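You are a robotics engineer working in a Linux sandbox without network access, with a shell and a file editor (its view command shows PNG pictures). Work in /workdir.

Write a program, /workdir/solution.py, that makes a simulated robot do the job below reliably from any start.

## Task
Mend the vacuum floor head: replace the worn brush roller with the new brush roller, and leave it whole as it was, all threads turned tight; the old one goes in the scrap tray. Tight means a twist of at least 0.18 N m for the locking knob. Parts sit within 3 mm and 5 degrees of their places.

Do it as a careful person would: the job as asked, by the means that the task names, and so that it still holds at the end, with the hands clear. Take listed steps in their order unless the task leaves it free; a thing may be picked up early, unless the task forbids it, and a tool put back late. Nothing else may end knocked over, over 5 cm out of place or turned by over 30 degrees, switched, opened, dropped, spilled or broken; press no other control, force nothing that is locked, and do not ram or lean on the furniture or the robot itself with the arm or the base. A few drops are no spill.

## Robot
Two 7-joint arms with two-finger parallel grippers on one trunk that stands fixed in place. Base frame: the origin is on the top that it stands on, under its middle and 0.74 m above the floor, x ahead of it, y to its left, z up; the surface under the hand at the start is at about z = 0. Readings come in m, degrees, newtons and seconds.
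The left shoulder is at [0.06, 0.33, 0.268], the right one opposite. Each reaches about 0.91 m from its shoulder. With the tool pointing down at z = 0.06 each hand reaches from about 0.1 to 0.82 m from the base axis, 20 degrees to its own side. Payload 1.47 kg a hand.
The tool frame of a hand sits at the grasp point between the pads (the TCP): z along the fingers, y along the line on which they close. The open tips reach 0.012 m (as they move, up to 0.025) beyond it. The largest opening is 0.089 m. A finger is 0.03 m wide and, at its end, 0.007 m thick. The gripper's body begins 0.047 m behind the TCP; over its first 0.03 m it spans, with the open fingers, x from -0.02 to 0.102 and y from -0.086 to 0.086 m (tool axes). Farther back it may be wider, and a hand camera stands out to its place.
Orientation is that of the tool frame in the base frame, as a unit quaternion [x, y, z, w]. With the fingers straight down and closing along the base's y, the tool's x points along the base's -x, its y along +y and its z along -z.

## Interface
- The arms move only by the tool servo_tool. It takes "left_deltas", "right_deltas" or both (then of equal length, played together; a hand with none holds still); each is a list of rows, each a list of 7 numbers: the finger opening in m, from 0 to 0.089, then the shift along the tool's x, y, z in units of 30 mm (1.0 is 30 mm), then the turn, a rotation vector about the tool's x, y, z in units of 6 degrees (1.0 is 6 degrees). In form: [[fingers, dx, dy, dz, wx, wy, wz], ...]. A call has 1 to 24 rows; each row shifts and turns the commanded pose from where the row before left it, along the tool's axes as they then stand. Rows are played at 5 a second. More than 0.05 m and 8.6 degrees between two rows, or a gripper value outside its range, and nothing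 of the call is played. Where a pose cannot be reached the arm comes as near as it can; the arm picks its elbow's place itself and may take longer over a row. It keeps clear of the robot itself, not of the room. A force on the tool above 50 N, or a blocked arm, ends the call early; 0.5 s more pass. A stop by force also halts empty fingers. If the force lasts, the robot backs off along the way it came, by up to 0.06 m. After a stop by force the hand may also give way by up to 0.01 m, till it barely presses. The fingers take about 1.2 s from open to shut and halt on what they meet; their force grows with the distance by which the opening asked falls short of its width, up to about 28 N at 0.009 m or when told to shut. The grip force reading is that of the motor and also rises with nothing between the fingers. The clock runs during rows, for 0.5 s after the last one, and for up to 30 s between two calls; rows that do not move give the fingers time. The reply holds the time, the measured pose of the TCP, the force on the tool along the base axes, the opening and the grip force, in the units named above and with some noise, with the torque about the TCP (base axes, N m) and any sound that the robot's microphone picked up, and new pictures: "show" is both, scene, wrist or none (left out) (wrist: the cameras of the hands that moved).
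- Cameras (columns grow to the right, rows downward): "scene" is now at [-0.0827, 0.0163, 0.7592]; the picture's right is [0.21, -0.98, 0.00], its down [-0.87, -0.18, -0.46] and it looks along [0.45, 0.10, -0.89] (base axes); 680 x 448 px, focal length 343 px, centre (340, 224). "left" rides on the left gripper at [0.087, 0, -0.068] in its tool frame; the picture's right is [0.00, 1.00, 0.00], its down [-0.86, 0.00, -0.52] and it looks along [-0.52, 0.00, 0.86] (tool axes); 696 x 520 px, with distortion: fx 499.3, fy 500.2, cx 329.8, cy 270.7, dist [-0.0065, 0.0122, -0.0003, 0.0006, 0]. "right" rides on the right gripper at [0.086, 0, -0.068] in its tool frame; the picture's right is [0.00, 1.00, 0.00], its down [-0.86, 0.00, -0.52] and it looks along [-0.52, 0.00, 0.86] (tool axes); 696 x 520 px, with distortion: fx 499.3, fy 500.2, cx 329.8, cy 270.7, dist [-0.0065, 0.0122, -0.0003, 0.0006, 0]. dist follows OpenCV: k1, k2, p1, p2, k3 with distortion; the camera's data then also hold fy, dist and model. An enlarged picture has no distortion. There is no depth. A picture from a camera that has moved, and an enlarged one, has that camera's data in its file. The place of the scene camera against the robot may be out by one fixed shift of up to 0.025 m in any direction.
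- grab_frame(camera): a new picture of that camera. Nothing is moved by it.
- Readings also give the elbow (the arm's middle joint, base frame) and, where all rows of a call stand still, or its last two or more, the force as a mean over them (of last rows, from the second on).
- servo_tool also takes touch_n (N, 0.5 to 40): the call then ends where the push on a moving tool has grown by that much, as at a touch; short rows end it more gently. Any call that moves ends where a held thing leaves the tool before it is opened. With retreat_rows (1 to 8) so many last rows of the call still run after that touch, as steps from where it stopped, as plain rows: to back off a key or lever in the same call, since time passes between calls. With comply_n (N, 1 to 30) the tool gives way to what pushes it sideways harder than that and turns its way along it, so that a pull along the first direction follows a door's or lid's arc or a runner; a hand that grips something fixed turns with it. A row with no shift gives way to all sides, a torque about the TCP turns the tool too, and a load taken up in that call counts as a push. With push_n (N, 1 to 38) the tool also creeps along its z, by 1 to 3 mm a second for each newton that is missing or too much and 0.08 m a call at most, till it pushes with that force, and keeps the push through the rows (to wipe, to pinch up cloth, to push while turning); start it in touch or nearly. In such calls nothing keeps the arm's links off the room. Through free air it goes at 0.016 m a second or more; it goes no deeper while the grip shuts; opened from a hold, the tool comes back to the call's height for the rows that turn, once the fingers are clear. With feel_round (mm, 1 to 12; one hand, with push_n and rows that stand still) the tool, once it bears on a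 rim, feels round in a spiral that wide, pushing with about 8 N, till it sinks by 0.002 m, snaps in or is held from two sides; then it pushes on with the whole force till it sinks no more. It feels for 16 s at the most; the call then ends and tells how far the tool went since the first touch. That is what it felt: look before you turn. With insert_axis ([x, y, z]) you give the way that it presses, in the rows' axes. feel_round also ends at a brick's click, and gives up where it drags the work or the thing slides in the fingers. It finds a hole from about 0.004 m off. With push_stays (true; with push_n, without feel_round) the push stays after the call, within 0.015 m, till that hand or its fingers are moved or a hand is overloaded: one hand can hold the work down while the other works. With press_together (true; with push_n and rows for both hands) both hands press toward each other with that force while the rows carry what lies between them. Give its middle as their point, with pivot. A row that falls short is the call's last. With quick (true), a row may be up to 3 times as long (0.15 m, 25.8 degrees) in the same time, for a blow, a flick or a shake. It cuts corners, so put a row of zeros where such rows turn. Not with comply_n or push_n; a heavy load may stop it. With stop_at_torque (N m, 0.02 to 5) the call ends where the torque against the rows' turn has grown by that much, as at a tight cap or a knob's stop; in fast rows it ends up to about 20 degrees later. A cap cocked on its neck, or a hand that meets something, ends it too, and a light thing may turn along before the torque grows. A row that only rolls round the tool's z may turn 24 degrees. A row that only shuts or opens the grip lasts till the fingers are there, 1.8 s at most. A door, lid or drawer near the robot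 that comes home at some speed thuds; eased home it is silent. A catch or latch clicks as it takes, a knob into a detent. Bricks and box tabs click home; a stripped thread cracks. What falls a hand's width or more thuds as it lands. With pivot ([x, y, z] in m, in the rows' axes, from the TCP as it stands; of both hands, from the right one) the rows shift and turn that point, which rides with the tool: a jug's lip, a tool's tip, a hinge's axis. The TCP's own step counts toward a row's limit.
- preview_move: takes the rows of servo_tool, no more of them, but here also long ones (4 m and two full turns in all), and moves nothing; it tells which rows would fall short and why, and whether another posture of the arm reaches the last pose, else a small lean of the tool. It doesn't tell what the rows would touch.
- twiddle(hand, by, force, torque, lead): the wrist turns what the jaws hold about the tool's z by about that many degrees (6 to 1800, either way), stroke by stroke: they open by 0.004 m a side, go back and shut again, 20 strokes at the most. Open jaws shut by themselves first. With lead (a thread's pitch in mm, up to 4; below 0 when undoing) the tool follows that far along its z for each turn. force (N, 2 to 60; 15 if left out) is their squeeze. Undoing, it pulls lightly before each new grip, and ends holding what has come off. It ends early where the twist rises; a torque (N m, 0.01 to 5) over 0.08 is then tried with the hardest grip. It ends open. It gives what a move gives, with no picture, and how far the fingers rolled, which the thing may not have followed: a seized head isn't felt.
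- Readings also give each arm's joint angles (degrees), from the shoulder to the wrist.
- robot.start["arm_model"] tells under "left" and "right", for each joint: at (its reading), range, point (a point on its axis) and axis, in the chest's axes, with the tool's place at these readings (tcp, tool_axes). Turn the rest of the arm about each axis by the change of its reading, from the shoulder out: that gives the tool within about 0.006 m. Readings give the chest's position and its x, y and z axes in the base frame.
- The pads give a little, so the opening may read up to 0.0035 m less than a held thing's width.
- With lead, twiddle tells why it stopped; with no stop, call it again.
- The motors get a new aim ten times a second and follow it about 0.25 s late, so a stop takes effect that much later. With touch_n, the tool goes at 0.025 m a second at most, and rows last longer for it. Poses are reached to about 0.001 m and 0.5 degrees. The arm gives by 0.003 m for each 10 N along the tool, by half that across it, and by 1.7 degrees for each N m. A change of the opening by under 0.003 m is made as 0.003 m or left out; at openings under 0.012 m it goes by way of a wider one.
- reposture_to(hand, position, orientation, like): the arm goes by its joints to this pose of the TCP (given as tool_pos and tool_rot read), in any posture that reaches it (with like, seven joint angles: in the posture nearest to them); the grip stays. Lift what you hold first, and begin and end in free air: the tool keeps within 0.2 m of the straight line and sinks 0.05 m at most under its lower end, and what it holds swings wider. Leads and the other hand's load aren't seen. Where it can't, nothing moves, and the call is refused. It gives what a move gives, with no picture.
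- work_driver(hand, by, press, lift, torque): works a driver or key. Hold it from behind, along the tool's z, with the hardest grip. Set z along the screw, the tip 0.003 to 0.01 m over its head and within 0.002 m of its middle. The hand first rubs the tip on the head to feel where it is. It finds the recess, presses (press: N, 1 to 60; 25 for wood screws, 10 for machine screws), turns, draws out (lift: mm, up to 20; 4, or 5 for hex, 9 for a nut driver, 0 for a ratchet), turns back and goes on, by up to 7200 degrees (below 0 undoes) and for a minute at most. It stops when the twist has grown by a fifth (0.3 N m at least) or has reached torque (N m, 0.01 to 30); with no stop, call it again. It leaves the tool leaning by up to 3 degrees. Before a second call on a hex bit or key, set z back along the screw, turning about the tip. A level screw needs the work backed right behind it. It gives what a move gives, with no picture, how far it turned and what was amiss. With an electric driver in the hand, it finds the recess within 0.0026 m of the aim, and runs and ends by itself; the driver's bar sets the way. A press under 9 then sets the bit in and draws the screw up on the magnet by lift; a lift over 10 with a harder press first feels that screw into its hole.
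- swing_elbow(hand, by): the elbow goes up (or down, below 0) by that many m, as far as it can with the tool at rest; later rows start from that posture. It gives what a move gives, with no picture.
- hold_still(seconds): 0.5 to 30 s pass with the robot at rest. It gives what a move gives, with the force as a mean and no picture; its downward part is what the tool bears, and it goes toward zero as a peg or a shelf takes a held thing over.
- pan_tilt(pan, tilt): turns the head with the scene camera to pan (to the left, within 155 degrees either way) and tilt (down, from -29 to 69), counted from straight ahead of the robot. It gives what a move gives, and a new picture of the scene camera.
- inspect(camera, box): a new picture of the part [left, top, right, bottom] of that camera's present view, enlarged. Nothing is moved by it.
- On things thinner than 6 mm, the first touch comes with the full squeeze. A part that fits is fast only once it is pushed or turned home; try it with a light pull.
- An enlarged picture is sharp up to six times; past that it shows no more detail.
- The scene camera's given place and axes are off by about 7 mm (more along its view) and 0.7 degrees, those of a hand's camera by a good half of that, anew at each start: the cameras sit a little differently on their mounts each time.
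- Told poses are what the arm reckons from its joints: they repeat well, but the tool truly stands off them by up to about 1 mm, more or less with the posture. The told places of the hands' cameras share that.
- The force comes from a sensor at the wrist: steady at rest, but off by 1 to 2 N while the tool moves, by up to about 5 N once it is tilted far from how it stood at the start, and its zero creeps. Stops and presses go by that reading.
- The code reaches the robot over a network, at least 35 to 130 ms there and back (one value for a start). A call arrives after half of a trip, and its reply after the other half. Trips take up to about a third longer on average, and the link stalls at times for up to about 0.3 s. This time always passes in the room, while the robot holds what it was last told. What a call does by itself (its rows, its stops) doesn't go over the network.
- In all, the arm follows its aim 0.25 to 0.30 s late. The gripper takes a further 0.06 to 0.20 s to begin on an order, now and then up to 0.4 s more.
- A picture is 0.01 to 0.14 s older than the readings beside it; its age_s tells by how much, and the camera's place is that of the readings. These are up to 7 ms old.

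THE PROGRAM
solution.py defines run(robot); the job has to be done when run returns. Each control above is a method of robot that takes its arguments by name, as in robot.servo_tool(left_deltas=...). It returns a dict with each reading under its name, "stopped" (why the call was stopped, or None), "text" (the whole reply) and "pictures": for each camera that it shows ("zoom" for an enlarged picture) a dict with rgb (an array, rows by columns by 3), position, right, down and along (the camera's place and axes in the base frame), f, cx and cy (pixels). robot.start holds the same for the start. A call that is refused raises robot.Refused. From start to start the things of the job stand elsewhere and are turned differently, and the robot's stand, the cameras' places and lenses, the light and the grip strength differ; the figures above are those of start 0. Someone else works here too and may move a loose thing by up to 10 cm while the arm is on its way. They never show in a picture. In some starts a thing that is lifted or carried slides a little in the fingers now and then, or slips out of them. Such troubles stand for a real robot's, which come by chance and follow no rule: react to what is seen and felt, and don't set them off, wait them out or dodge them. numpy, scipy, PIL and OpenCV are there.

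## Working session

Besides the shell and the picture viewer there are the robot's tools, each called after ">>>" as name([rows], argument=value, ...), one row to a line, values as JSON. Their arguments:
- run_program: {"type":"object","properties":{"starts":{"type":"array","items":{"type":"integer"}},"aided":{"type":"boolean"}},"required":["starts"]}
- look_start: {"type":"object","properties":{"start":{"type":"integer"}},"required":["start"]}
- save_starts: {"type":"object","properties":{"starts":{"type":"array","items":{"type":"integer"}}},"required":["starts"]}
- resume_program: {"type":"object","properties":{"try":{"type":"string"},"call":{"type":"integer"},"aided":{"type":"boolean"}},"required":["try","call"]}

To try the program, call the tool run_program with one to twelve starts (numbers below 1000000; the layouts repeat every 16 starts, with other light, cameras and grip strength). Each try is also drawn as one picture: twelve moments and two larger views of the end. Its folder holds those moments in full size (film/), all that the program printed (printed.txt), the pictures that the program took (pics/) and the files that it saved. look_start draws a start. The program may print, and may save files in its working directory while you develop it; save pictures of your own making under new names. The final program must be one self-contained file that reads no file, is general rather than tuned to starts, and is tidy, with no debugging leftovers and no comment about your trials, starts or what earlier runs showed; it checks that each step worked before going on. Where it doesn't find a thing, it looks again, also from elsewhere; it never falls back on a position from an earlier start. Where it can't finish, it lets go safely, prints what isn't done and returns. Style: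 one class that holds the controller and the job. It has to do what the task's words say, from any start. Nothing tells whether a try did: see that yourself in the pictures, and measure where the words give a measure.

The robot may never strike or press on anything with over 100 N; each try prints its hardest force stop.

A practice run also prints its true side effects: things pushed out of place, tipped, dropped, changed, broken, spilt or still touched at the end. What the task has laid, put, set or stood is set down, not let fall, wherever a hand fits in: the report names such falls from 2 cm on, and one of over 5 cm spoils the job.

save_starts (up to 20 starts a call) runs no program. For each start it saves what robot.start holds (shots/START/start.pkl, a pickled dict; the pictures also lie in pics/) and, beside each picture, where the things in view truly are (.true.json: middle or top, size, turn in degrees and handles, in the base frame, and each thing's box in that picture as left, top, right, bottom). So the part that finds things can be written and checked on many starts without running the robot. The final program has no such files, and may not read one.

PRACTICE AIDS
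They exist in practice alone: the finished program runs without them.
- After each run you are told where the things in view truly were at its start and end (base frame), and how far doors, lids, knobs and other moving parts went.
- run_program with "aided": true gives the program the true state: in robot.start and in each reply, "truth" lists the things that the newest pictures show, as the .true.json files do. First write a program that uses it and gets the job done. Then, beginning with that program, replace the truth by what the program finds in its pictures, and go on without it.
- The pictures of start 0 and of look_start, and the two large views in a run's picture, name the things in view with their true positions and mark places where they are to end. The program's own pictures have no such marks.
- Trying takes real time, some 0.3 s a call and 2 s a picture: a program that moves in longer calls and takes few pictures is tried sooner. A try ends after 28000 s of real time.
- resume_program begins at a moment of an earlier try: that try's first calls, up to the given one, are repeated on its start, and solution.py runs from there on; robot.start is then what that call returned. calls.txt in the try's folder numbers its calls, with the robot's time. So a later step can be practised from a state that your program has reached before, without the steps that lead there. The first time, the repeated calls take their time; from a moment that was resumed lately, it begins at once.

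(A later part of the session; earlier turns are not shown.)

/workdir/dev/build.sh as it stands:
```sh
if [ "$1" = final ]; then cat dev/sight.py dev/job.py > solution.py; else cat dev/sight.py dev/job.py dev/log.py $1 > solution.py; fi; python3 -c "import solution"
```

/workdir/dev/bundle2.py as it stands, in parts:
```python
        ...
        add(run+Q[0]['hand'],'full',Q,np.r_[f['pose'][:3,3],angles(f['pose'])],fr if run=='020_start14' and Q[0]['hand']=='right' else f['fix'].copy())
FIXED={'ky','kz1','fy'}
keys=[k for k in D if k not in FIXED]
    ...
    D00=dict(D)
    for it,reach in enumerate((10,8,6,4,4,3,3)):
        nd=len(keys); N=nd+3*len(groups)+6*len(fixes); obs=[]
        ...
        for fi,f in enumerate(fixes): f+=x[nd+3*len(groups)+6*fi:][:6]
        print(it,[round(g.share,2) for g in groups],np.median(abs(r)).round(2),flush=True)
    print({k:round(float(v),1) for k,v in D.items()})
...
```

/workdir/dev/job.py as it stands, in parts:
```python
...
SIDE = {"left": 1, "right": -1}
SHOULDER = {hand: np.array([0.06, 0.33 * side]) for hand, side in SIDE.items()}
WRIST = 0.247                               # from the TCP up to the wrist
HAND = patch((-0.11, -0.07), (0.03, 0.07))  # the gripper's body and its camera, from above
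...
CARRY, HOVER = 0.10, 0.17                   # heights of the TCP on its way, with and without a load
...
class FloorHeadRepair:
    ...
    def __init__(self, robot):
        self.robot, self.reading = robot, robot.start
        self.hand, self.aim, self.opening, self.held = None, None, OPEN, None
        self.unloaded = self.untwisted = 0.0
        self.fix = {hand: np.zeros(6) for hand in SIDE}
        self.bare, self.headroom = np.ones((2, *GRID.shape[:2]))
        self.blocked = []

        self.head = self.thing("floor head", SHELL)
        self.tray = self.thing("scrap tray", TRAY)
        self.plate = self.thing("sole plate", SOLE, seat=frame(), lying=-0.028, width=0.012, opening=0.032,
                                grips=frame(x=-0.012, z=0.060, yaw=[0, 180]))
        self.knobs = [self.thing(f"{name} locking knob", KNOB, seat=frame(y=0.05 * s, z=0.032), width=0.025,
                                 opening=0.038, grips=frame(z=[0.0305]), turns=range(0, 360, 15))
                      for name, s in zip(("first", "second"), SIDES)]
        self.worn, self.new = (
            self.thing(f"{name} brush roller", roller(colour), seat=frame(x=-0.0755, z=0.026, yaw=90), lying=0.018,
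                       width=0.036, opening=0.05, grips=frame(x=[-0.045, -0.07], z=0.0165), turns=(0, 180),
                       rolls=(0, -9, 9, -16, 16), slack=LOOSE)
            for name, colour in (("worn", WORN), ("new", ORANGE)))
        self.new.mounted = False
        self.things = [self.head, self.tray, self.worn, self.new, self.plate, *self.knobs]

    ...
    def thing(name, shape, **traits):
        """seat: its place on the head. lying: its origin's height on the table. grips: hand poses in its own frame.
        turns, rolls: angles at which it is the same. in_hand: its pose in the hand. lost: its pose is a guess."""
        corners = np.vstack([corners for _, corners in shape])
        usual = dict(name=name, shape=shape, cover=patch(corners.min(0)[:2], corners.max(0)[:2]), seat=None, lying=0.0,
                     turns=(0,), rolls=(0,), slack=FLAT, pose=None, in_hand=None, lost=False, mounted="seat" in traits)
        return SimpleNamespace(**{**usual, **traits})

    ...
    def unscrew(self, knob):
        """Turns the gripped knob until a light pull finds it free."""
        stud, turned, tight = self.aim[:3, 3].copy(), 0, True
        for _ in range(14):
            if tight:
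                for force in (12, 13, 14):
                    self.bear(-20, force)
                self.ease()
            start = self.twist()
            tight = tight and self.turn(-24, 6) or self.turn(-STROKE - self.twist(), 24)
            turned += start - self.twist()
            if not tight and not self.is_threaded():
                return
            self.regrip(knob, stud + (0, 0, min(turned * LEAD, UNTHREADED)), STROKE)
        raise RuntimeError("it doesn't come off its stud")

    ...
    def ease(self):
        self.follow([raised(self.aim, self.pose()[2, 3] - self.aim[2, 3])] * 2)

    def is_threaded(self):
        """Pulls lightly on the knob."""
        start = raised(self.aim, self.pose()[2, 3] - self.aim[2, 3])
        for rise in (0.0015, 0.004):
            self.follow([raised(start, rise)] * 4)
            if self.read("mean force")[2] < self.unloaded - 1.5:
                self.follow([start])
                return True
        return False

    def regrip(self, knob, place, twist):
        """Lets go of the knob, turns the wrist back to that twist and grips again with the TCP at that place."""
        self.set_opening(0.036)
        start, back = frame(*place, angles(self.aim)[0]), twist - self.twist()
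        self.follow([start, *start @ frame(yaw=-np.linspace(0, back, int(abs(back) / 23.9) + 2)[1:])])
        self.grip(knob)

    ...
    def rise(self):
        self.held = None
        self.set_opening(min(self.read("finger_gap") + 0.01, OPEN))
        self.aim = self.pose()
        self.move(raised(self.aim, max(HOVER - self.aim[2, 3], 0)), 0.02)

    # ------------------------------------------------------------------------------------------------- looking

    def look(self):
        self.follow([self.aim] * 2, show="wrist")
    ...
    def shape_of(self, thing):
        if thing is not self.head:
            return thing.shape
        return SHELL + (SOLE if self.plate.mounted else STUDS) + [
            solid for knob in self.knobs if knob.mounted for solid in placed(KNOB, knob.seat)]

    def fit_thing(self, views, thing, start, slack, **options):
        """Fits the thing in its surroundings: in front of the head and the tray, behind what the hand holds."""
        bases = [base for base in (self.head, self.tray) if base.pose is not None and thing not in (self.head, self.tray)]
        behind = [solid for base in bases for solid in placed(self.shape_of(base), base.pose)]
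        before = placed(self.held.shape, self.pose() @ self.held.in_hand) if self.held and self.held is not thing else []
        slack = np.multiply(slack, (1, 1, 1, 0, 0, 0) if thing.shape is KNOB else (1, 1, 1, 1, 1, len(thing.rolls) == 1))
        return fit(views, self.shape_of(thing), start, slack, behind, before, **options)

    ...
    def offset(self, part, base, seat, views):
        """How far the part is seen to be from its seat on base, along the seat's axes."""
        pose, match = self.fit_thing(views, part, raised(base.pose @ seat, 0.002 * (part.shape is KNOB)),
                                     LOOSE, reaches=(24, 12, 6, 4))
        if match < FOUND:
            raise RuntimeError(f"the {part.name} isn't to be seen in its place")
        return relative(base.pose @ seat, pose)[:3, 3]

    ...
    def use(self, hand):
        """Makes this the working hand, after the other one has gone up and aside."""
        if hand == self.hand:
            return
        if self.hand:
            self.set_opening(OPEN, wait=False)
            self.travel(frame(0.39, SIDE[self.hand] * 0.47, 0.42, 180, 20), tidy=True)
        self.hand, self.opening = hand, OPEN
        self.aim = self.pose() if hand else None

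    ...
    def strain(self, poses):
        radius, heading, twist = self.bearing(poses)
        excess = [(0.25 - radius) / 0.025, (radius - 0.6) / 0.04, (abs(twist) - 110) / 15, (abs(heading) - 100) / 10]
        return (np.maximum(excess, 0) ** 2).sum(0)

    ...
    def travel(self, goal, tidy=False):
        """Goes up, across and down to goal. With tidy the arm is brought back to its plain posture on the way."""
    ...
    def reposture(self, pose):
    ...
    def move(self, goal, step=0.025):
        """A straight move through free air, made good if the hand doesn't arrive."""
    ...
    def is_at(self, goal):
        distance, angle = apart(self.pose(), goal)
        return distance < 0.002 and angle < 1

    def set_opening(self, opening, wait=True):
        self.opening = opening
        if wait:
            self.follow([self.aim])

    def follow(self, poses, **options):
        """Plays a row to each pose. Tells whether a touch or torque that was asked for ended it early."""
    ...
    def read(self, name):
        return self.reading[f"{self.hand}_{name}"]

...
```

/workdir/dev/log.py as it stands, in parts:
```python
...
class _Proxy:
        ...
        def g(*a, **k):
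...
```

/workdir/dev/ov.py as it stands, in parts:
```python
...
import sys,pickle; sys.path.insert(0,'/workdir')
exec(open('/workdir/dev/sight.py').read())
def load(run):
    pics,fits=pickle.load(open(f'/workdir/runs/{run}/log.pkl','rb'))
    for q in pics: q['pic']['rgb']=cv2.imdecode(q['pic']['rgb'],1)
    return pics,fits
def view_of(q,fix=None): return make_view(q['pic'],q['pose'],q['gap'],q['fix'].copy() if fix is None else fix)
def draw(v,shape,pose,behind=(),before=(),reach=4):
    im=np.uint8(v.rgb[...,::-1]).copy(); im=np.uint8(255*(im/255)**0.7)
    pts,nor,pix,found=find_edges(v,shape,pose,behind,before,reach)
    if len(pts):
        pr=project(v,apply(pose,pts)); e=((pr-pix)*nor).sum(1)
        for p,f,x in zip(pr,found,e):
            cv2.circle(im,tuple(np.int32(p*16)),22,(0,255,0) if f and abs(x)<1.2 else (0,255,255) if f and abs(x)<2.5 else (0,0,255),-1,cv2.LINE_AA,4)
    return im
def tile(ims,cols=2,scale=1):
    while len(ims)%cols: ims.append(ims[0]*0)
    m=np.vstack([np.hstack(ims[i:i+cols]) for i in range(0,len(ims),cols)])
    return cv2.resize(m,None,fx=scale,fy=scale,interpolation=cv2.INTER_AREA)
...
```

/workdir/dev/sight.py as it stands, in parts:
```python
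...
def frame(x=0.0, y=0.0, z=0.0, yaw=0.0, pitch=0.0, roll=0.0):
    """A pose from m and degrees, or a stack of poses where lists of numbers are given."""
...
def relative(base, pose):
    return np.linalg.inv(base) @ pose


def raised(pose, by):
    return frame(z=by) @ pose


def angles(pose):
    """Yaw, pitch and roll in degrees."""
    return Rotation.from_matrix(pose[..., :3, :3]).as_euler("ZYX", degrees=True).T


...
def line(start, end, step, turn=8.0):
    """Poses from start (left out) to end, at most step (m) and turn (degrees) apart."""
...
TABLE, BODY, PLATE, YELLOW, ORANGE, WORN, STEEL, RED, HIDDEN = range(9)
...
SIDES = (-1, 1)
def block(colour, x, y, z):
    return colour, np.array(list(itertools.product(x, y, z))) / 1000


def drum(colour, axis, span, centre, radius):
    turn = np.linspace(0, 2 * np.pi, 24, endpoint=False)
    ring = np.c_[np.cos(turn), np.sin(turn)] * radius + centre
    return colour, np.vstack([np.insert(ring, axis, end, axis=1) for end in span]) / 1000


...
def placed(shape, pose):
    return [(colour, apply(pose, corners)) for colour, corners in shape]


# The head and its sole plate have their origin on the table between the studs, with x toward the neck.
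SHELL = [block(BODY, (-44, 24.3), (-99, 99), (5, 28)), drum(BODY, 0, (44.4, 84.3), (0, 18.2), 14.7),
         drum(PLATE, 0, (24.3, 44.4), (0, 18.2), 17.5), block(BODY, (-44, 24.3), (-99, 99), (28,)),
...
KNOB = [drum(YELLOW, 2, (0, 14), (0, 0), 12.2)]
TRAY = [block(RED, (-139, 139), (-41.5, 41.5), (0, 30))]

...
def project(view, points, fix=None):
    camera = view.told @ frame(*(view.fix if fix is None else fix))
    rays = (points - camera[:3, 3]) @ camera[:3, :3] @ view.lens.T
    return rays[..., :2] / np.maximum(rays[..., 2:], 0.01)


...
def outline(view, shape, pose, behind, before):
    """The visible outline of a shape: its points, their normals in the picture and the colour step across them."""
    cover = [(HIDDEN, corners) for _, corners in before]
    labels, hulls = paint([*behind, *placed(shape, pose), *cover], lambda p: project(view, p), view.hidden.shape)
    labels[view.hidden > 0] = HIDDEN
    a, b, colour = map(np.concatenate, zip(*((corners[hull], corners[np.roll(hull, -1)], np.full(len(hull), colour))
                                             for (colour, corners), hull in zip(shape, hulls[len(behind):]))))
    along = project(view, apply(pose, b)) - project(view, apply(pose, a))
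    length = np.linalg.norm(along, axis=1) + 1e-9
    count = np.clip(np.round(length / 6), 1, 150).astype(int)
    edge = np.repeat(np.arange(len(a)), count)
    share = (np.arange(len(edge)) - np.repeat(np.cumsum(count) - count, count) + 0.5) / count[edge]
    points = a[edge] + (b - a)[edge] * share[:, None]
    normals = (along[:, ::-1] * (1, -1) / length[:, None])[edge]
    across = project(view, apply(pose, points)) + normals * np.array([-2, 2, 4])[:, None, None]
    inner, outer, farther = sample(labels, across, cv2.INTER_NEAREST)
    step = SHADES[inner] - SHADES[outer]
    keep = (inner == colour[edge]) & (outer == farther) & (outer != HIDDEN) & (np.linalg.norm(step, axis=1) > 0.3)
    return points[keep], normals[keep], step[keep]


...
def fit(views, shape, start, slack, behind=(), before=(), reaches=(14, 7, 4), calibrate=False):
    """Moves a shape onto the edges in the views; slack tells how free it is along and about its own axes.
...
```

View /tmp/a.png

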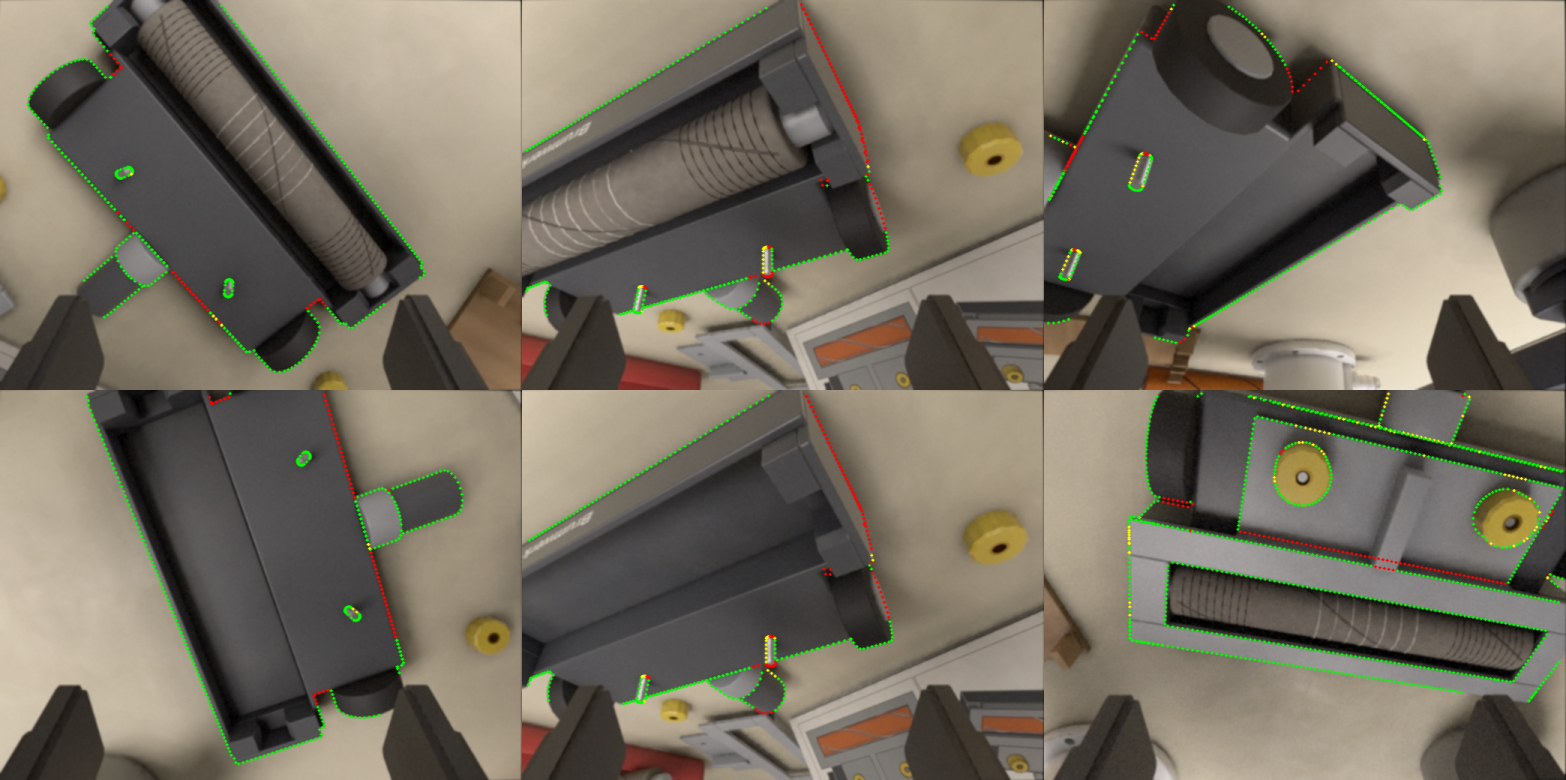

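```bash
cd /workdir && python3 - <<'EOF'
import re
s=open('dev/sight.py').read()
s=s.replace("""    keep = (inner == colour[edge]) & (outer == farther) & (outer != HIDDEN) & (np.linalg.norm(step, axis=1) > 0.3)
""","""    keep = (inner == colour[edge]) & (outer == farther) & (outer != HIDDEN) & (np.linalg.norm(step, axis=1) > 0.3)
    keep &= (inner != BODY) | (points[:, 2] > 0.012)  # lower down, the dark body merges with its shadow
""")
open('dev/sight.py','w').write(s)
s=open('dev/bundle2.py').read()
s=s.replace("FIXED={'ky','kz1','fy'}","D.update({'tx0': -110.0, 'tx1': -40.4, 'ty': 124.6, 'tz': 28, 'ex0': -106.1, 'ex1': -44.4, 'ey': 124.7, 'ey0': 108, 'ez': 38, 'dx': 24.5, 'dy': 99.2, 'dz': 27.5, 'dz0': 2, 'wx': -4.1, 'wr': 23.7, 'wz': 24.5, 'wy0': 100.2, 'wy1': 115.6, 'nx': 84.7, 'nr': 14.8, 'nz': 19, 'cx': 44.5, 'cr': 17.5, 'sr': 2.5, 'sz': 44, 'fx0': -109.8, 'fx1': -36.4, 'fz0': 38, 'fz1': 42, 'ix0': -95.3, 'ix1': -55.1, 'iy': 106.2, 'bx': 18.0, 'by': 74.9, 'bz1': 32, 'kr': 12.4, 'kz0': 32.5})\nFIXED={'ky','dz0','tz0','ez0','tz','ez','fz1','bz1'}")
s=s.replace("(10,8,6,4,4,3,3)","(6,4,4,3,3)").replace("round(g.share,2) for","round(float(g.share),2) for")
open('dev/bundle2.py','w').write(s)
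EOF
python3 dev/bundle2.py | tail -8; grep -n "track_held" -B1 -A2 runs/020_start14/log.txt runs/020_start0/log.txt | cut -c1-170 | head -30
```

```text
4 [0.81, 0.81, 0.85, 0.85, 0.91, 0.87] 0.27
{'tx0': -109.8, 'tx1': -40.4, 'ty': 124.6, 'tz': 28.0, 'tz0': 1.0, 'ex0': -106.0, 'ex1': -44.4, 'ey': 124.7, 'ey0': 108.2, 'ez': 38.0, 'ez0': 1.0, 'dx': 24.3, 'dy': 99.0, 'dz': 27.5, 'dz0': 2.0, 'wx': -4.1, 'wr': 23.7, 'wz': 25.1, 'wy0': 100.4, 'wy1': 115.5, 'nx': 84.6, 'nr': 14.9, 'nz': 19.1, 'cx': 44.5, 'cr': 17.6, 'sr': 2.5, 'sz': 44.0, 'ky': 50.0, 'fx0': -109.7, 'fx1': -36.3, 'fy': 124.7, 'fz0': 38.3, 'fz1': 42.0, 'ix0': -95.2, 'ix1': -55.0, 'iy': 106.1, 'bx': 18.0, 'by': 74.9, 'bz1': 32.0, 'kr': 12.6, 'kz0': 33.2, 'kz1': 44.9}
14in [270.9  56.7 -21.2] [ 0.4 -5.1 -0.5  0.   0.4  0.1] 0.81 [259.2  61.2  24. ] [0.258, 0.061, 0.024] -111.0
14out [270.8  56.6 -21.2] [ 0.4 -5.1 -0.5  0.   0.4  0.1] 0.81 [259.1  61.1  24. ] [0.258, 0.061, 0.024] -111.0
020_start14left [269.1  55.2 -24.5] [-5.1 -6.6  7.4 -0.1  0.2 -0.2] 0.85 [257.7  60.4  24. ] [0.257, 0.061, 0.024] -115.0
020_start14right [269.5  56.2 -24.6] [ 0.4 -5.1 -0.5  0.   0.4  0.1] 0.85 [258.   61.4  24. ] [0.257, 0.061, 0.024] -115.0
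020_start0left [314.5  48.9 -47.3] [ 0.  -0.2 -2.2  0.1  0.2  0. ] 0.91 [306.   58.2  24. ] [0.306, 0.059, 0.024] -137.0
020_start0right [316.   49.9 -47.4] [ 1.5 -2.  -4.   0.4 -0.2 -0.3] 0.87 [307.5  59.1  24. ] [0.306, 0.059, 0.024] -137.0
runs/020_start14/log.txt-172-    #120 t236.3 r servo n2 {'show': 'wrist'} (320.8 -80.6 100.2|-30.1 0.4 0.1) e0.2/0.3 F[0.5, 0.6, -0.2] Mz0.0 g0.0248 J3,7 25.8,-111.5 
runs/020_start14/log.txt:173:> track_held
runs/020_start14/log.txt-174-  fit first locking knob v1 m0.99 (323.5 -81.3 63.5|-30.1 0.3 0.0) moved 7.1 err [ 3.5 -1.3 -3.5]
runs/020_start14/log.txt-175-  in_hand (2.9 0.7 -36.7|-0.0 -0.1 -0.1)
--
runs/020_start14/log.txt-284-    #196 t391.0 r servo n2 {'show': 'wrist'} (340.1 219.7 99.4|-0.2 0.5 -0.0) e0.7/0.5 F[0.3, 0.2, 0.0] Mz0.01 g0.0256 J3,7 39.5,-99.9 
runs/020_start14/log.txt:285:> track_held
runs/020_start14/log.txt-286-  fit second locking knob v1 m0.99 (342.5 219.7 62.2|-0.2 0.5 -0.0) moved 7.3 err [ 2.5  0.7 -3.8]
runs/020_start14/log.txt-287-  in_hand (2.7 0.1 -37.2|-0.0 0.0 0.0)
--
runs/020_start14/log.txt-318-    #214 t422.1 r servo n2 {'show': 'wrist'} (445.4 -169.8 100.2|-119.7 0.4 0.1) e0.4/0.3 F[0.0, 0.7, -0.4] Mz0.01 g0.012 J3,7 -11.4,-38.2 
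runs/020_start14/log.txt:319:> track_held
runs/020_start14/log.txt-320-  fit sole plate v1 m0.86 (441.7 -178.6 39.8|-120.0 0.6 0.1) moved 2.2 err [1.4 0.9 0.3]
runs/020_start14/log.txt-321-  in_hand (9.9 1.0 -60.3|-0.2 0.3 0.0)
--
runs/020_start0/log.txt-173-    #122 t239.0 r servo n2 {'show': 'wrist'} (299.4 -99.3 99.6|-30.0 0.2 0.3) e0.6/0.2 F[0.1, 0.1, 0.0] Mz-0.01 g0.0255 J3,7 30.3,-115.9 
runs/020_start0/log.txt:174:> track_held
runs/020_start0/log.txt-175-  fit first locking knob v1 m0.99 (300.7 -99.7 63.0|-30.0 -0.0 0.2) moved 6.2 err [ 2.7 -0.7 -4. ]
runs/020_start0/log.txt-176-  in_hand (1.5 0.1 -36.6|0.0 -0.2 -0.1)
--
runs/020_start0/log.txt-286-    #199 t399.9 r servo n2 {'show': 'wrist'} (461.1 39.5 99.4|-30.1 -0.1 -0.1) e1.1/0.2 F[-0.2, 0.0, 0.0] Mz-0.02 g0.026 J3,7 36.5,-92.8 
runs/020_start0/log.txt:287:> track_held
runs/020_start0/log.txt-288-  fit second locking knob v1 m0.89 (462.8 38.7 62.1|-30.1 0.1 0.0) moved 7.0 err [ 2.8 -1.3 -3.9]
runs/020_start0/log.txt-289-  in_hand (1.7 0.2 -37.3|0.0 0.2 0.1)
```

```bash
cd /workdir && python3 - <<'EOF'
s=open('dev/sight.py').read()
a=s.index("SHELL = ["); b=s.index("TRAY = [")
s=s[:a]+'''DECK = (-44, 24.3), (-99, 99)
SHELL = [block(BODY, *DECK, (2, 27.5)), drum(BODY, 0, (44.5, 84.6), (0, 19.1), 14.9),
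         drum(PLATE, 0, (24.3, 44.5), (0, 19.1), 17.6), block(BODY, *DECK, (27.5,)),
         *(drum(BODY, 1, (100.4 * s, 115.5 * s), (-4.1, 25.1), 23.7) for s in SIDES),
         block(BODY, (-109.8, -40.4), (-124.6, 124.6), (1, 28)),
         *(block(BODY, (-106, -44.4), (108.2 * s, 124.7 * s), (1, 38)) for s in SIDES)]
STUDS = [drum(STEEL, 2, (27.5, 44), (0, 50 * s), 2.5) for s in SIDES]
BARS = [((-109.7, -95.2), (-124.7, 124.7)), ((-55, -36.3), (-124.7, 124.7)),
        *(((-109.7, -36.3), (106.1 * s, 124.7 * s)) for s in SIDES)]
SOLE = [block(BODY, (-36, 18), (-75, 75), (28, 32)), block(PLATE, (-36, 18), (-75, 75), (32,)),
        *(block(colour, x, y, z) for colour, z in ((BODY, (38.3, 42)), (PLATE, (42,))) for x, y in BARS)]
KNOB = [drum(YELLOW, 2, (1.2, 12.9), (0, 0), 12.6)]
'''+s[b:]
open('dev/sight.py','w').write(s)
EOF
cat > /tmp/k.py <<'EOF'
import sys; sys.path.insert(0,'/workdir/dev')
from ov import *
ims=[]
for run,ns,fix in (('020_start14',(120,196),[0.0004,-0.0051,-0.0005,0,0.4,0.1]),('020_start0',(122,199),[0.0015,-0.002,-0.004,0.4,-0.2,-0.3])):
    pics,fits=load(run)
    for n in ns:
        q=[q for q in pics if q['n']==n][0]; v=view_of(q,np.array(fix))
        t=min([t for t in q['truth'] if t['name'].endswith('knob')],key=lambda t:-t['centre'][2])
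        true=q['pose']@frame(z=t['centre'][2]-0.007-q['pose'][2,3])
        p,m=fit([v],KNOB,q['pose']@frame(z=-0.0305),(0.01,0.001,0.01,0,0,0),reaches=(30,14,7,4))
        print(np.round(relative(q['pose'],p)[:3,3]*1000,1),round(m,2),np.round(relative(q['pose'],true)[2,3]*1000,1))
        im=draw(v,KNOB,true,reach=5); c=np.int32(project(v,true[None,:3,3])[0]); ims.append(cv2.resize(im[c[1]-80:c[1]+80,c[0]-110:c[0]+110],None,fx=3,fy=3,interpolation=cv2.INTER_CUBIC))
cv2.imwrite('/tmp/a.png',tile(ims))
EOF
python3 /tmp/k.py
```

```text
[  0.    0.8 -32.1] 0.99 -33.2
[  0.    0.1 -32.9] 0.99 -33.4
[ -1.1   0.2 -32.6] 0.99 -32.6
[ -0.6   0.3 -33.4] 0.99 -33.4
```

View /tmp/a.png

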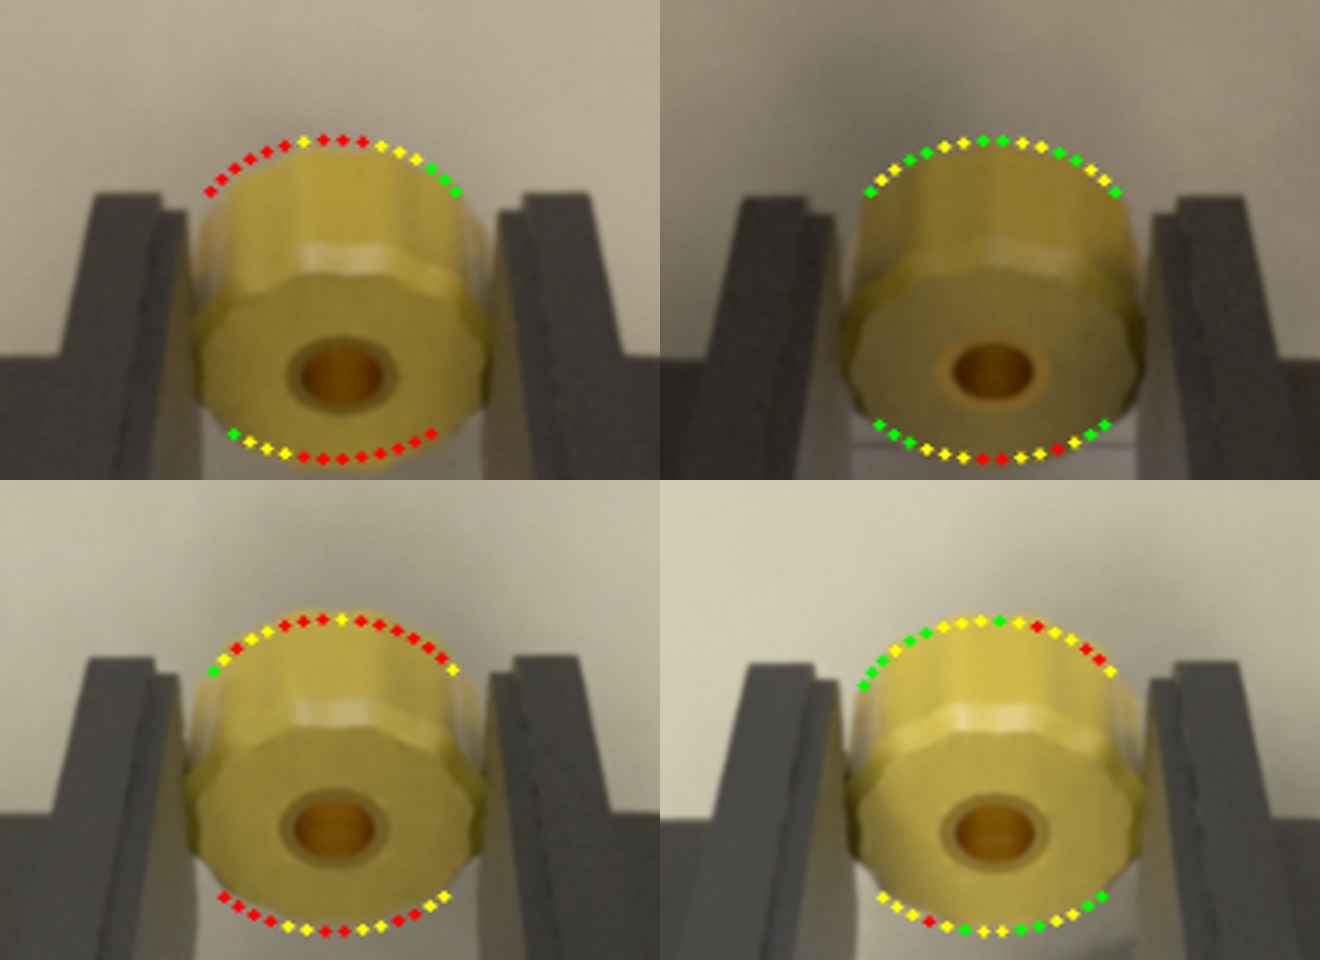

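```bash
cd /workdir && python3 - <<'EOF'
s=open('dev/job.py').read()
def rep(a,b):
    global s
    assert s.count(a)==1,(s.count(a),a)
    s=s.replace(a,b)
rep('''        start = raised(self.aim, self.pose()[2, 3] - self.aim[2, 3])
        for rise in (0.0015, 0.004):
            self.follow([raised(start, rise)] * 4)
            if self.read("mean force")[2] < self.unloaded - 1.5:
                self.follow([start])
                return True
        return False
''','''        self.ease()
        start = self.aim
        held = self.follow(line(start, raised(start, 0.005), 0.001), touch_n=2.5)
        if held:
            self.follow([start])
        return held
''')
rep('''        self.set_opening(0.036)
        start, back''','''        self.set_opening(0.036)
        self.aim = raised(self.aim, self.pose()[2, 3] - self.aim[2, 3])
        start, back''')
rep("seat=frame(x=-0.0755, z=0.026, yaw=90)","seat=frame(x=-0.075, z=0.026, yaw=90)")
rep('''        """Fits the thing in its surroundings: in front of the head and the tray, behind what the hand holds."""
        bases = [base for base in (self.head, self.tray) if base.pose is not None and thing not in (self.head, self.tray)]
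        behind = [solid for base in bases for solid in placed(self.shape_of(base), base.pose)]
        before = placed(self.held.shape, self.pose() @ self.held.in_hand) if self.held and self.held is not thing else []
''','''        """Fits the thing in its surroundings: the loose parts come in front of the head and the tray."""
        if self.held:
            self.held.pose = self.pose() @ self.held.in_hand
        others = [other for other in self.things if other is not thing and other.pose is not None and not other.mounted
                  and (other.seat is None) != (thing.seat is None)]
        solids = [solid for other in others for solid in placed(self.shape_of(other), other.pose)]
        behind, before = ([], solids) if thing.seat is None else (solids, [])
''')
rep('''        pose, match = self.fit_thing(views, part, raised(base.pose @ seat, 0.002 * (part.shape is KNOB)),
                                     LOOSE, reaches=(24, 12, 6, 4))
''','''        slack = (0.0005, 0.0005, 0.01, 0, 0, 0) if part.shape is KNOB else LOOSE
        pose, match = self.fit_thing(views, part, base.pose @ seat, slack, reaches=(24, 12, 6, 4))
''')
rep('''        excess = [(0.25 - radius) / 0.025, (radius - 0.6) / 0.04, (abs(twist) - 110) / 15, (abs(heading) - 100) / 10]
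''','''        other_arm, trunk = (np.linalg.norm(poses[..., :2, 3] - foot, axis=-1) for foot in (SHOULDER[self.hand] * (1, -1), 0))
        excess = [(0.25 - radius) / 0.025, (radius - 0.6) / 0.04, (abs(twist) - 110) / 15, (abs(heading) - 100) / 10,
                  (0.27 - other_arm) / 0.03, (0.22 - trunk) / 0.03]
''')
rep('''        self.aim = self.pose()
        self.move(raised(self.aim, max(HOVER - self.aim[2, 3], 0)), 0.02)
''','''        self.aim = self.pose()
        goal = raised(self.aim, max(HOVER - self.aim[2, 3], 0))
        self.follow(line(self.aim, goal, 0.02))
        if not self.is_at(goal):
            self.reposture(frame(*(0.7 * goal[:2, 3] + 0.3 * REST[self.hand][:2, 3]), HOVER + 0.03, angles(goal)[0]))
''')
rep("self.travel(frame(0.39, SIDE[self.hand] * 0.47, 0.42, 180, 20), tidy=True)","self.travel(REST[self.hand], tidy=True)")
rep('''WRIST = 0.247 ''','''REST = {hand: frame(0.39, 0.47 * side, 0.42, 180, 20) for hand, side in SIDE.items()}
WRIST = 0.247 ''')
open('dev/job.py','w').write(s)
EOF
sh dev/build.sh; cat > /tmp/k.py <<'EOF'
import sys; sys.path.insert(0,'/workdir/dev')
from ov import *
pics,fits=load('020_start14'); fix=np.array([0.0004,-0.0051,-0.0005,0,0.4,0.1])
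for q in pics:
    if q['n'] in (222,224,228,233,235,239):
        p,m=fit([view_of(q,fix)],SHELL+STUDS,frame(0.2695,0.0576,0,-22),(0.02,0.02,0,10,0,0)); print(q['n'],np.round(p[:2,3]*1000,1),angles(p)[0].round(1),round(m,2))
pics,fits=load('021_start14')
print([ (np.round(p[:2,3]*1000-[270.9,56.7],1).tolist(),float(round(m,2))) for q in pics for p,m in [fit([view_of(q,fix)],SHELL+STUDS,frame(0.2695,0.0576,0,-22),(0.02,0.02,0,10,0,0))]])
EOF
python3 /tmp/k.py
```

```text
222 [271.1  57. ] -21.2 0.9
224 [270.5  57. ] -21.2 0.86
228 [270.   56.3] -21.4 0.79
233 [270.4  57.1] -21.0 0.89
235 [270.   57.9] -21.1 0.68
239 [269.3  56.5] -21.3 0.7
[([-0.3, -0.0], 0.87), ([-0.3, 0.3], 0.81), ([-0.1, -0.0], 0.88), ([-0.1, 0.1], 0.95), ([0.0, -0.0], 0.91), ([0.1, 0.0], 0.59), ([0.3, 0.2], 0.74), ([-0.3, -0.1], 0.81), ([0.3, 0.2], 0.63), ([-0.1, 0.0], 0.76), ([0.3, 0.1], 0.67), ([0.2, 0.1], 0.64), ([-0.0, 0.0], 0.84), ([0.3, -0.4], 0.81), ([0.2, -0.1], 0.71), ([-0.0, -1.0], 0.77), ([-0.3, 0.0], 0.84), ([-1.4, 0.9], 0.0), ([-0.2, -0.3], 0.86), ([-0.2, 0.3], 0.83), ([-0.3, -0.1], 0.87), ([-0.1, -0.1], 0.92), ([0.1, 0.0], 0.89), ([-0.1, -0.1], 0.56), ([0.1, -0.0], 0.73), ([-0.6, 0.2], 0.83), ([0.2, 0.1], 0.65), ([-0.2, -0.0], 0.77), ([0.1, 0.1], 0.7), ([-0.1, -0.1], 0.71), ([0.1, -0.3], 0.86), ([0.1, -0.4], 0.8), ([-0.1, -0.0], 0.73), ([0.0, -0.3], 0.75)]
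```

>>> run_program(starts=[0,14,10], aided=true)

```text
start 0: the program ran to its end; ended at 815 s after 448 calls; force stops 0; side effects: none; picture: runs/022_start0/film.png
truly, at the start (base frame, m): vacuum floor head middle [0.306, 0.059, 0.024], turned -137.0 degrees; new brush roller middle [0.344, 0.428, 0.018], turned -146.0 degrees; sole plate middle [0.284, 0.083, 0.037], turned -137.0 degrees; locking knob middle [0.352, 0.084, 0.039], turned -137.0 degrees; locking knob middle [0.278, 0.016, 0.039], turned -137.0 degrees; worn brush roller middle [0.264, 0.105, 0.026], turned -137.0 degrees; scrap tray top [0.4, -0.26, 0.004], turned -90.0 degrees; brush rest middle [0.412, 0.333, 0.013], turned -84.0 degrees; scrap tray middle [0.4, -0.26, 0.015], turned -90.0 degrees; motor filters box middle [0.43, 0.64, 0.07], turned -78.0 degrees; leaflet middle [0.655, 0.117, 0.133], turned -90.0 degrees; wheel wax tin lid middle [0.41, -0.42, 0.027], turned -90.0 degrees; wheel wax tin middle [0.41, -0.42, 0.013], turned -90.0 degrees
truly, at the end (base frame, m): vacuum floor head middle [0.308, 0.059, 0.024], turned -134.0 degrees; new brush roller middle [0.344, 0.428, 0.018], turned -146.0 degrees; sole plate middle [0.315, 0.371, 0.031], turned -147.0 degrees; locking knob middle [0.46, 0.041, 0.007], turned 57.0 degrees; locking knob middle [0.3, -0.099, 0.007], turned -84.0 degrees; worn brush roller middle [0.263, 0.103, 0.026], turned -134.0 degrees; scrap tray top [0.4, -0.26, 0.004], turned -90.0 degrees; motor filters box middle [0.43, 0.64, 0.07], turned -78.0 degrees; wheel wax tin lid middle [0.41, -0.42, 0.027], turned -90.0 degrees; wheel wax tin middle [0.41, -0.42, 0.013], turned -90.0 degrees; brush rest middle [0.412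, 0.333, 0.013], turned -84.0 degrees
solution.py:294: RuntimeWarning: invalid value encountered in divide
  (labels == colour) / (labels == colour).sum() - 0.7 * ring / ring.sum())) for i, colour in enumerate(colours)))
While trying to take off the sole plate: the sole plate is not to be seen
While trying to take off the sole plate: the sole plate is not to be seen
While trying to take off the sole plate: the sole plate is not to be seen
While trying to take off the sole plate: the sole plate is not to be seen
While trying to take off the sole plate: the sole plate is not to be seen
Not done: take off the sole plate; put the worn roller in the scrap tray; lay the new roller in its seats; put the sole plate back; set the first locking knob on its stud; turn the first locking knob tight; set the second locking knob on its stud; turn the second locking knob tight

start 14: the program ran to its end; ended at 680 s after 364 calls; force stops 0; side effects: none; picture: runs/022_start14/film.png
truly, at the start (base frame, m): vacuum floor head middle [0.257, 0.061, 0.024], turned -115.0 degrees; new brush roller middle [0.137, 0.444, 0.018], turned -9.0 degrees; sole plate middle [0.227, 0.075, 0.037], turned -115.0 degrees; locking knob middle [0.289, 0.101, 0.039], turned -115.0 degrees; locking knob middle [0.248, 0.01, 0.039], turned -115.0 degrees; worn brush roller middle [0.2, 0.087, 0.026], turned -115.0 degrees; scrap tray top [0.3, -0.26, 0.004], turned -90.0 degrees; leaflet middle [0.519, 0.176, 0.133], turned -90.0 degrees; brush rest middle [0.29, 0.335, 0.013], turned -90.0 degrees; scrap tray middle [0.3, -0.26, 0.015], turned -90.0 degrees; motor filters box middle [0.33, 0.64, 0.07], turned -78.0 degrees
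truly, at the end (base frame, m): vacuum floor head middle [0.26, 0.061, 0.024], turned -112.0 degrees; sole plate middle [0.463, -0.14, 0.009], turned 150.0 degrees; locking knob middle [0.341, 0.22, 0.007], turned 133.0 degrees; locking knob middle [0.321, -0.08, 0.007], turned -31.0 degrees; worn brush roller middle [0.499, -0.399, 0.018], turned -89.0 degrees; scrap tray top [0.3, -0.26, 0.004], turned -90.0 degrees; motor filters box middle [0.33, 0.64, 0.07], turned -78.0 degrees; wheel wax tin lid middle [0.31, -0.42, 0.027], turned -90.0 degrees; wheel wax tin middle [0.31, -0.42, 0.013], turned -90.0 degrees; brush rest middle [0.29, 0.335, 0.013], turned -90.0 degrees
worn roller in the scrap tray: the worn brush roller isn't where it was
While trying to put the worn roller in the scrap tray: the scrap tray isn't where it was
While trying to put the worn roller in the scrap tray: the worn brush roller isn't where it was
While trying to put the worn roller in the scrap tray: the scrap tray isn't where it was
While trying to put the worn roller in the scrap tray: the worn brush roller isn't where it was
Not done: put the worn roller in the scrap tray; lay the new roller in its seats; put the sole plate back; set the first locking knob on its stud; turn the first locking knob tight; set the second locking knob on its stud; turn the second locking knob tight

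start 10: the program ran to its end; ended at 156 s after 109 calls; force stops 0; side effects: none; picture: runs/022_start10/film.png
truly, at the start (base frame, m): vacuum floor head middle [0.193, 0.066, 0.024], turned -86.0 degrees; new brush roller middle [0.355, 0.421, 0.018], turned 173.0 degrees; sole plate middle [0.16, 0.063, 0.037], turned -86.0 degrees; locking knob middle [0.202, 0.117, 0.039], turned -86.0 degrees; locking knob middle [0.209, 0.017, 0.039], turned -86.0 degrees; worn brush roller middle [0.13, 0.061, 0.026], turned -86.0 degrees; scrap tray top [0.35, -0.31, 0.004], turned -90.0 degrees; leaflet middle [0.484, -0.032, 0.133], turned -89.0 degrees; brush rest middle [0.34, 0.285, 0.013], turned -90.0 degrees; motor filters box middle [0.38, 0.59, 0.07], turned -78.0 degrees; scrap tray middle [0.35, -0.31, 0.015], turned -90.0 degrees
truly, at the end (base frame, m): vacuum floor head middle [0.193, 0.066, 0.024], turned -86.0 degrees; new brush roller middle [0.355, 0.421, 0.018], turned 173.0 degrees; sole plate middle [0.16, 0.063, 0.037], turned -86.0 degrees; locking knob middle [0.202, 0.117, 0.039], turned -86.0 degrees; locking knob middle [0.209, 0.017, 0.039], turned -86.0 degrees; worn brush roller middle [0.13, 0.061, 0.026], turned -86.0 degrees; scrap tray top [0.35, -0.31, 0.004], turned -90.0 degrees; motor filters box middle [0.38, 0.59, 0.07], turned -78.0 degrees; wheel wax tin lid middle [0.36, -0.47, 0.027], turned -90.0 degrees; wheel wax tin middle [0.36, -0.47, 0.013], turned -90.0 degrees; scrap tray middle [0.35, -0.31, 0.015], turned -90.0 degrees
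rying to calibrate the right camera: the hand doesn't get there
REFUSED reposture_to it found no way there; nothing moved
While trying to calibrate the right camera: the hand doesn't get there
REFUSED reposture_to it found no way there; nothing moved
While trying to calibrate the right camera: the hand doesn't get there
Not done: calibrate the right camera; take off the first locking knob; take off the second locking knob; take off the sole plate; put the worn roller in the scrap tray; lay the new roller in its seats; put the sole plate back; set the first locking knob on its stud; turn the first locking knob tight; set the second locking knob on its stud; turn the second locking knob tight
```

```bash
cd /workdir; python3 dev/sum.py 022_start0 | cut -c1-400 | head -14; echo; python3 dev/sum.py 022_start14 | cut -c1-300| head -14; echo;  python3 dev/sum.py 022_start10 | cut -c1-300| head -8
```

```text
#0 t0 the head the new roller and : surve@0 he.61 ne.93 ne.92 tr.74
#26 t45.2 the left camera left: he.87 fix [ 0.1 -0.4 -2.2 0.1 0.2 -0. ]
#40 t76.5 the right camera right: he.82 fix [ 1.8 -1.8 -4.1 0.4 -0.3 -0.3]
#56 t109.4 take off the 1K: pick@56 he.86 he.80 s-0.1 he.59 he.58 unscr@66 T T T T T T T F park@125 1K.99 s-0.7
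#131 t245.8 take off the 2K: pick@131 he.84 he.70 s-0.2 he.62 unscr@142 T T T T T T T T F park@208 2K.99 s0
#214 t401.6 take off the plate: pick@214 he.99 he.95 s0.1 he.00 park@226 pl.83 s8.7 
   #231 !! take off the plate: the spot isnt free
      park@231 
   #239 While letting go: the hand doesnt get there
      park@239 
   #246 While letting go: the hand doesnt get there
      s34.8 pick@254 seek@254 surve@258 
   #284 !! take off the plate: the plate is not to be seen


#0 t0 the head the new roller and : surve@0 he.49[-7 -6 0] ne.45[8 -6 6] ne.33[-17 -2 6] ne.43[8 -6 6] tr.68
#25 t41.3 the left camera left: he.83 fix [-4.4 -6.6 7.5 -0. 0.1 -0.2]
#39 t74.4 the right camera right: he.89 fix [ 0.4 -5.1 -0.3 0.2 0.4 0.1]
#55 t107.2 take off the 1K: pick@55 he.87 he.82 s-0.2 he.84 unscr@65 T T T T T T T F park@123 1K.99 s1.4
#129 t240.2 take off the 2K: pick@129 he.87 he.77 s-0.1 he.65 unscr@140 T T T T T T T T F park@206 2K.99 s-1.1
#212 t389.3 take off the plate: pick@212 he.99 he.97 s0.2 he.00 park@224 pl.87 s-0.1
#230 t421.1 R put the worn roller in the: pick@230 he.90 he.86 s1.8 he.68 hover@243 wo.42 tr.01 tr.02 
   #245 !! put the worn roller in the tray: the tray isnt where it was
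      park@245 wo.43[-0 0 -6] s2.4 seek@253 tr.85 tr.01 tr.02 pick@257 wo.02 wo.62 wo.56 wo.55 s0.2 wo.31 wo.31 
   #265 !! put the worn roller in the tray: the worn R isnt where it was
      pick@267 seek@267 wo.56 wo.34[8 32 14] wo.26 wo.28 wo.28 wo.35[19 29 36] wo.57[2 1 10] wo.49[4 4 32] wo.62[1 -0 3] s0.4 wo.29 wo.29 
   #280 !! put the worn roller in the tray: the worn R isnt where it was
      pick@282 seek@282 wo.55 wo.33[19 -26 35] wo.32 wo.30 wo.29 wo.30 wo.58[2 1 10] wo.17 wo.66 s0.3 wo.34 wo.34 hover@298 wo.44 tr.00 tr.00 


#0 t0 the head the new roller and : surve@0 he.65[-0 3 0] ne.79[-2 2 -3] ne.79[-2 2 -3] tr.40
#25 t41.3 the left camera left: he.88 fix [ 1.7 -1.1 -3.5 -0.3 0.1 -0. ]
#38 t71.0 the right camera right: 
   #44 REFUSED reposture_to it found no way there; nothing moved
      
   #49 !! calibrate the right camera: the hand doesnt get there
      
```

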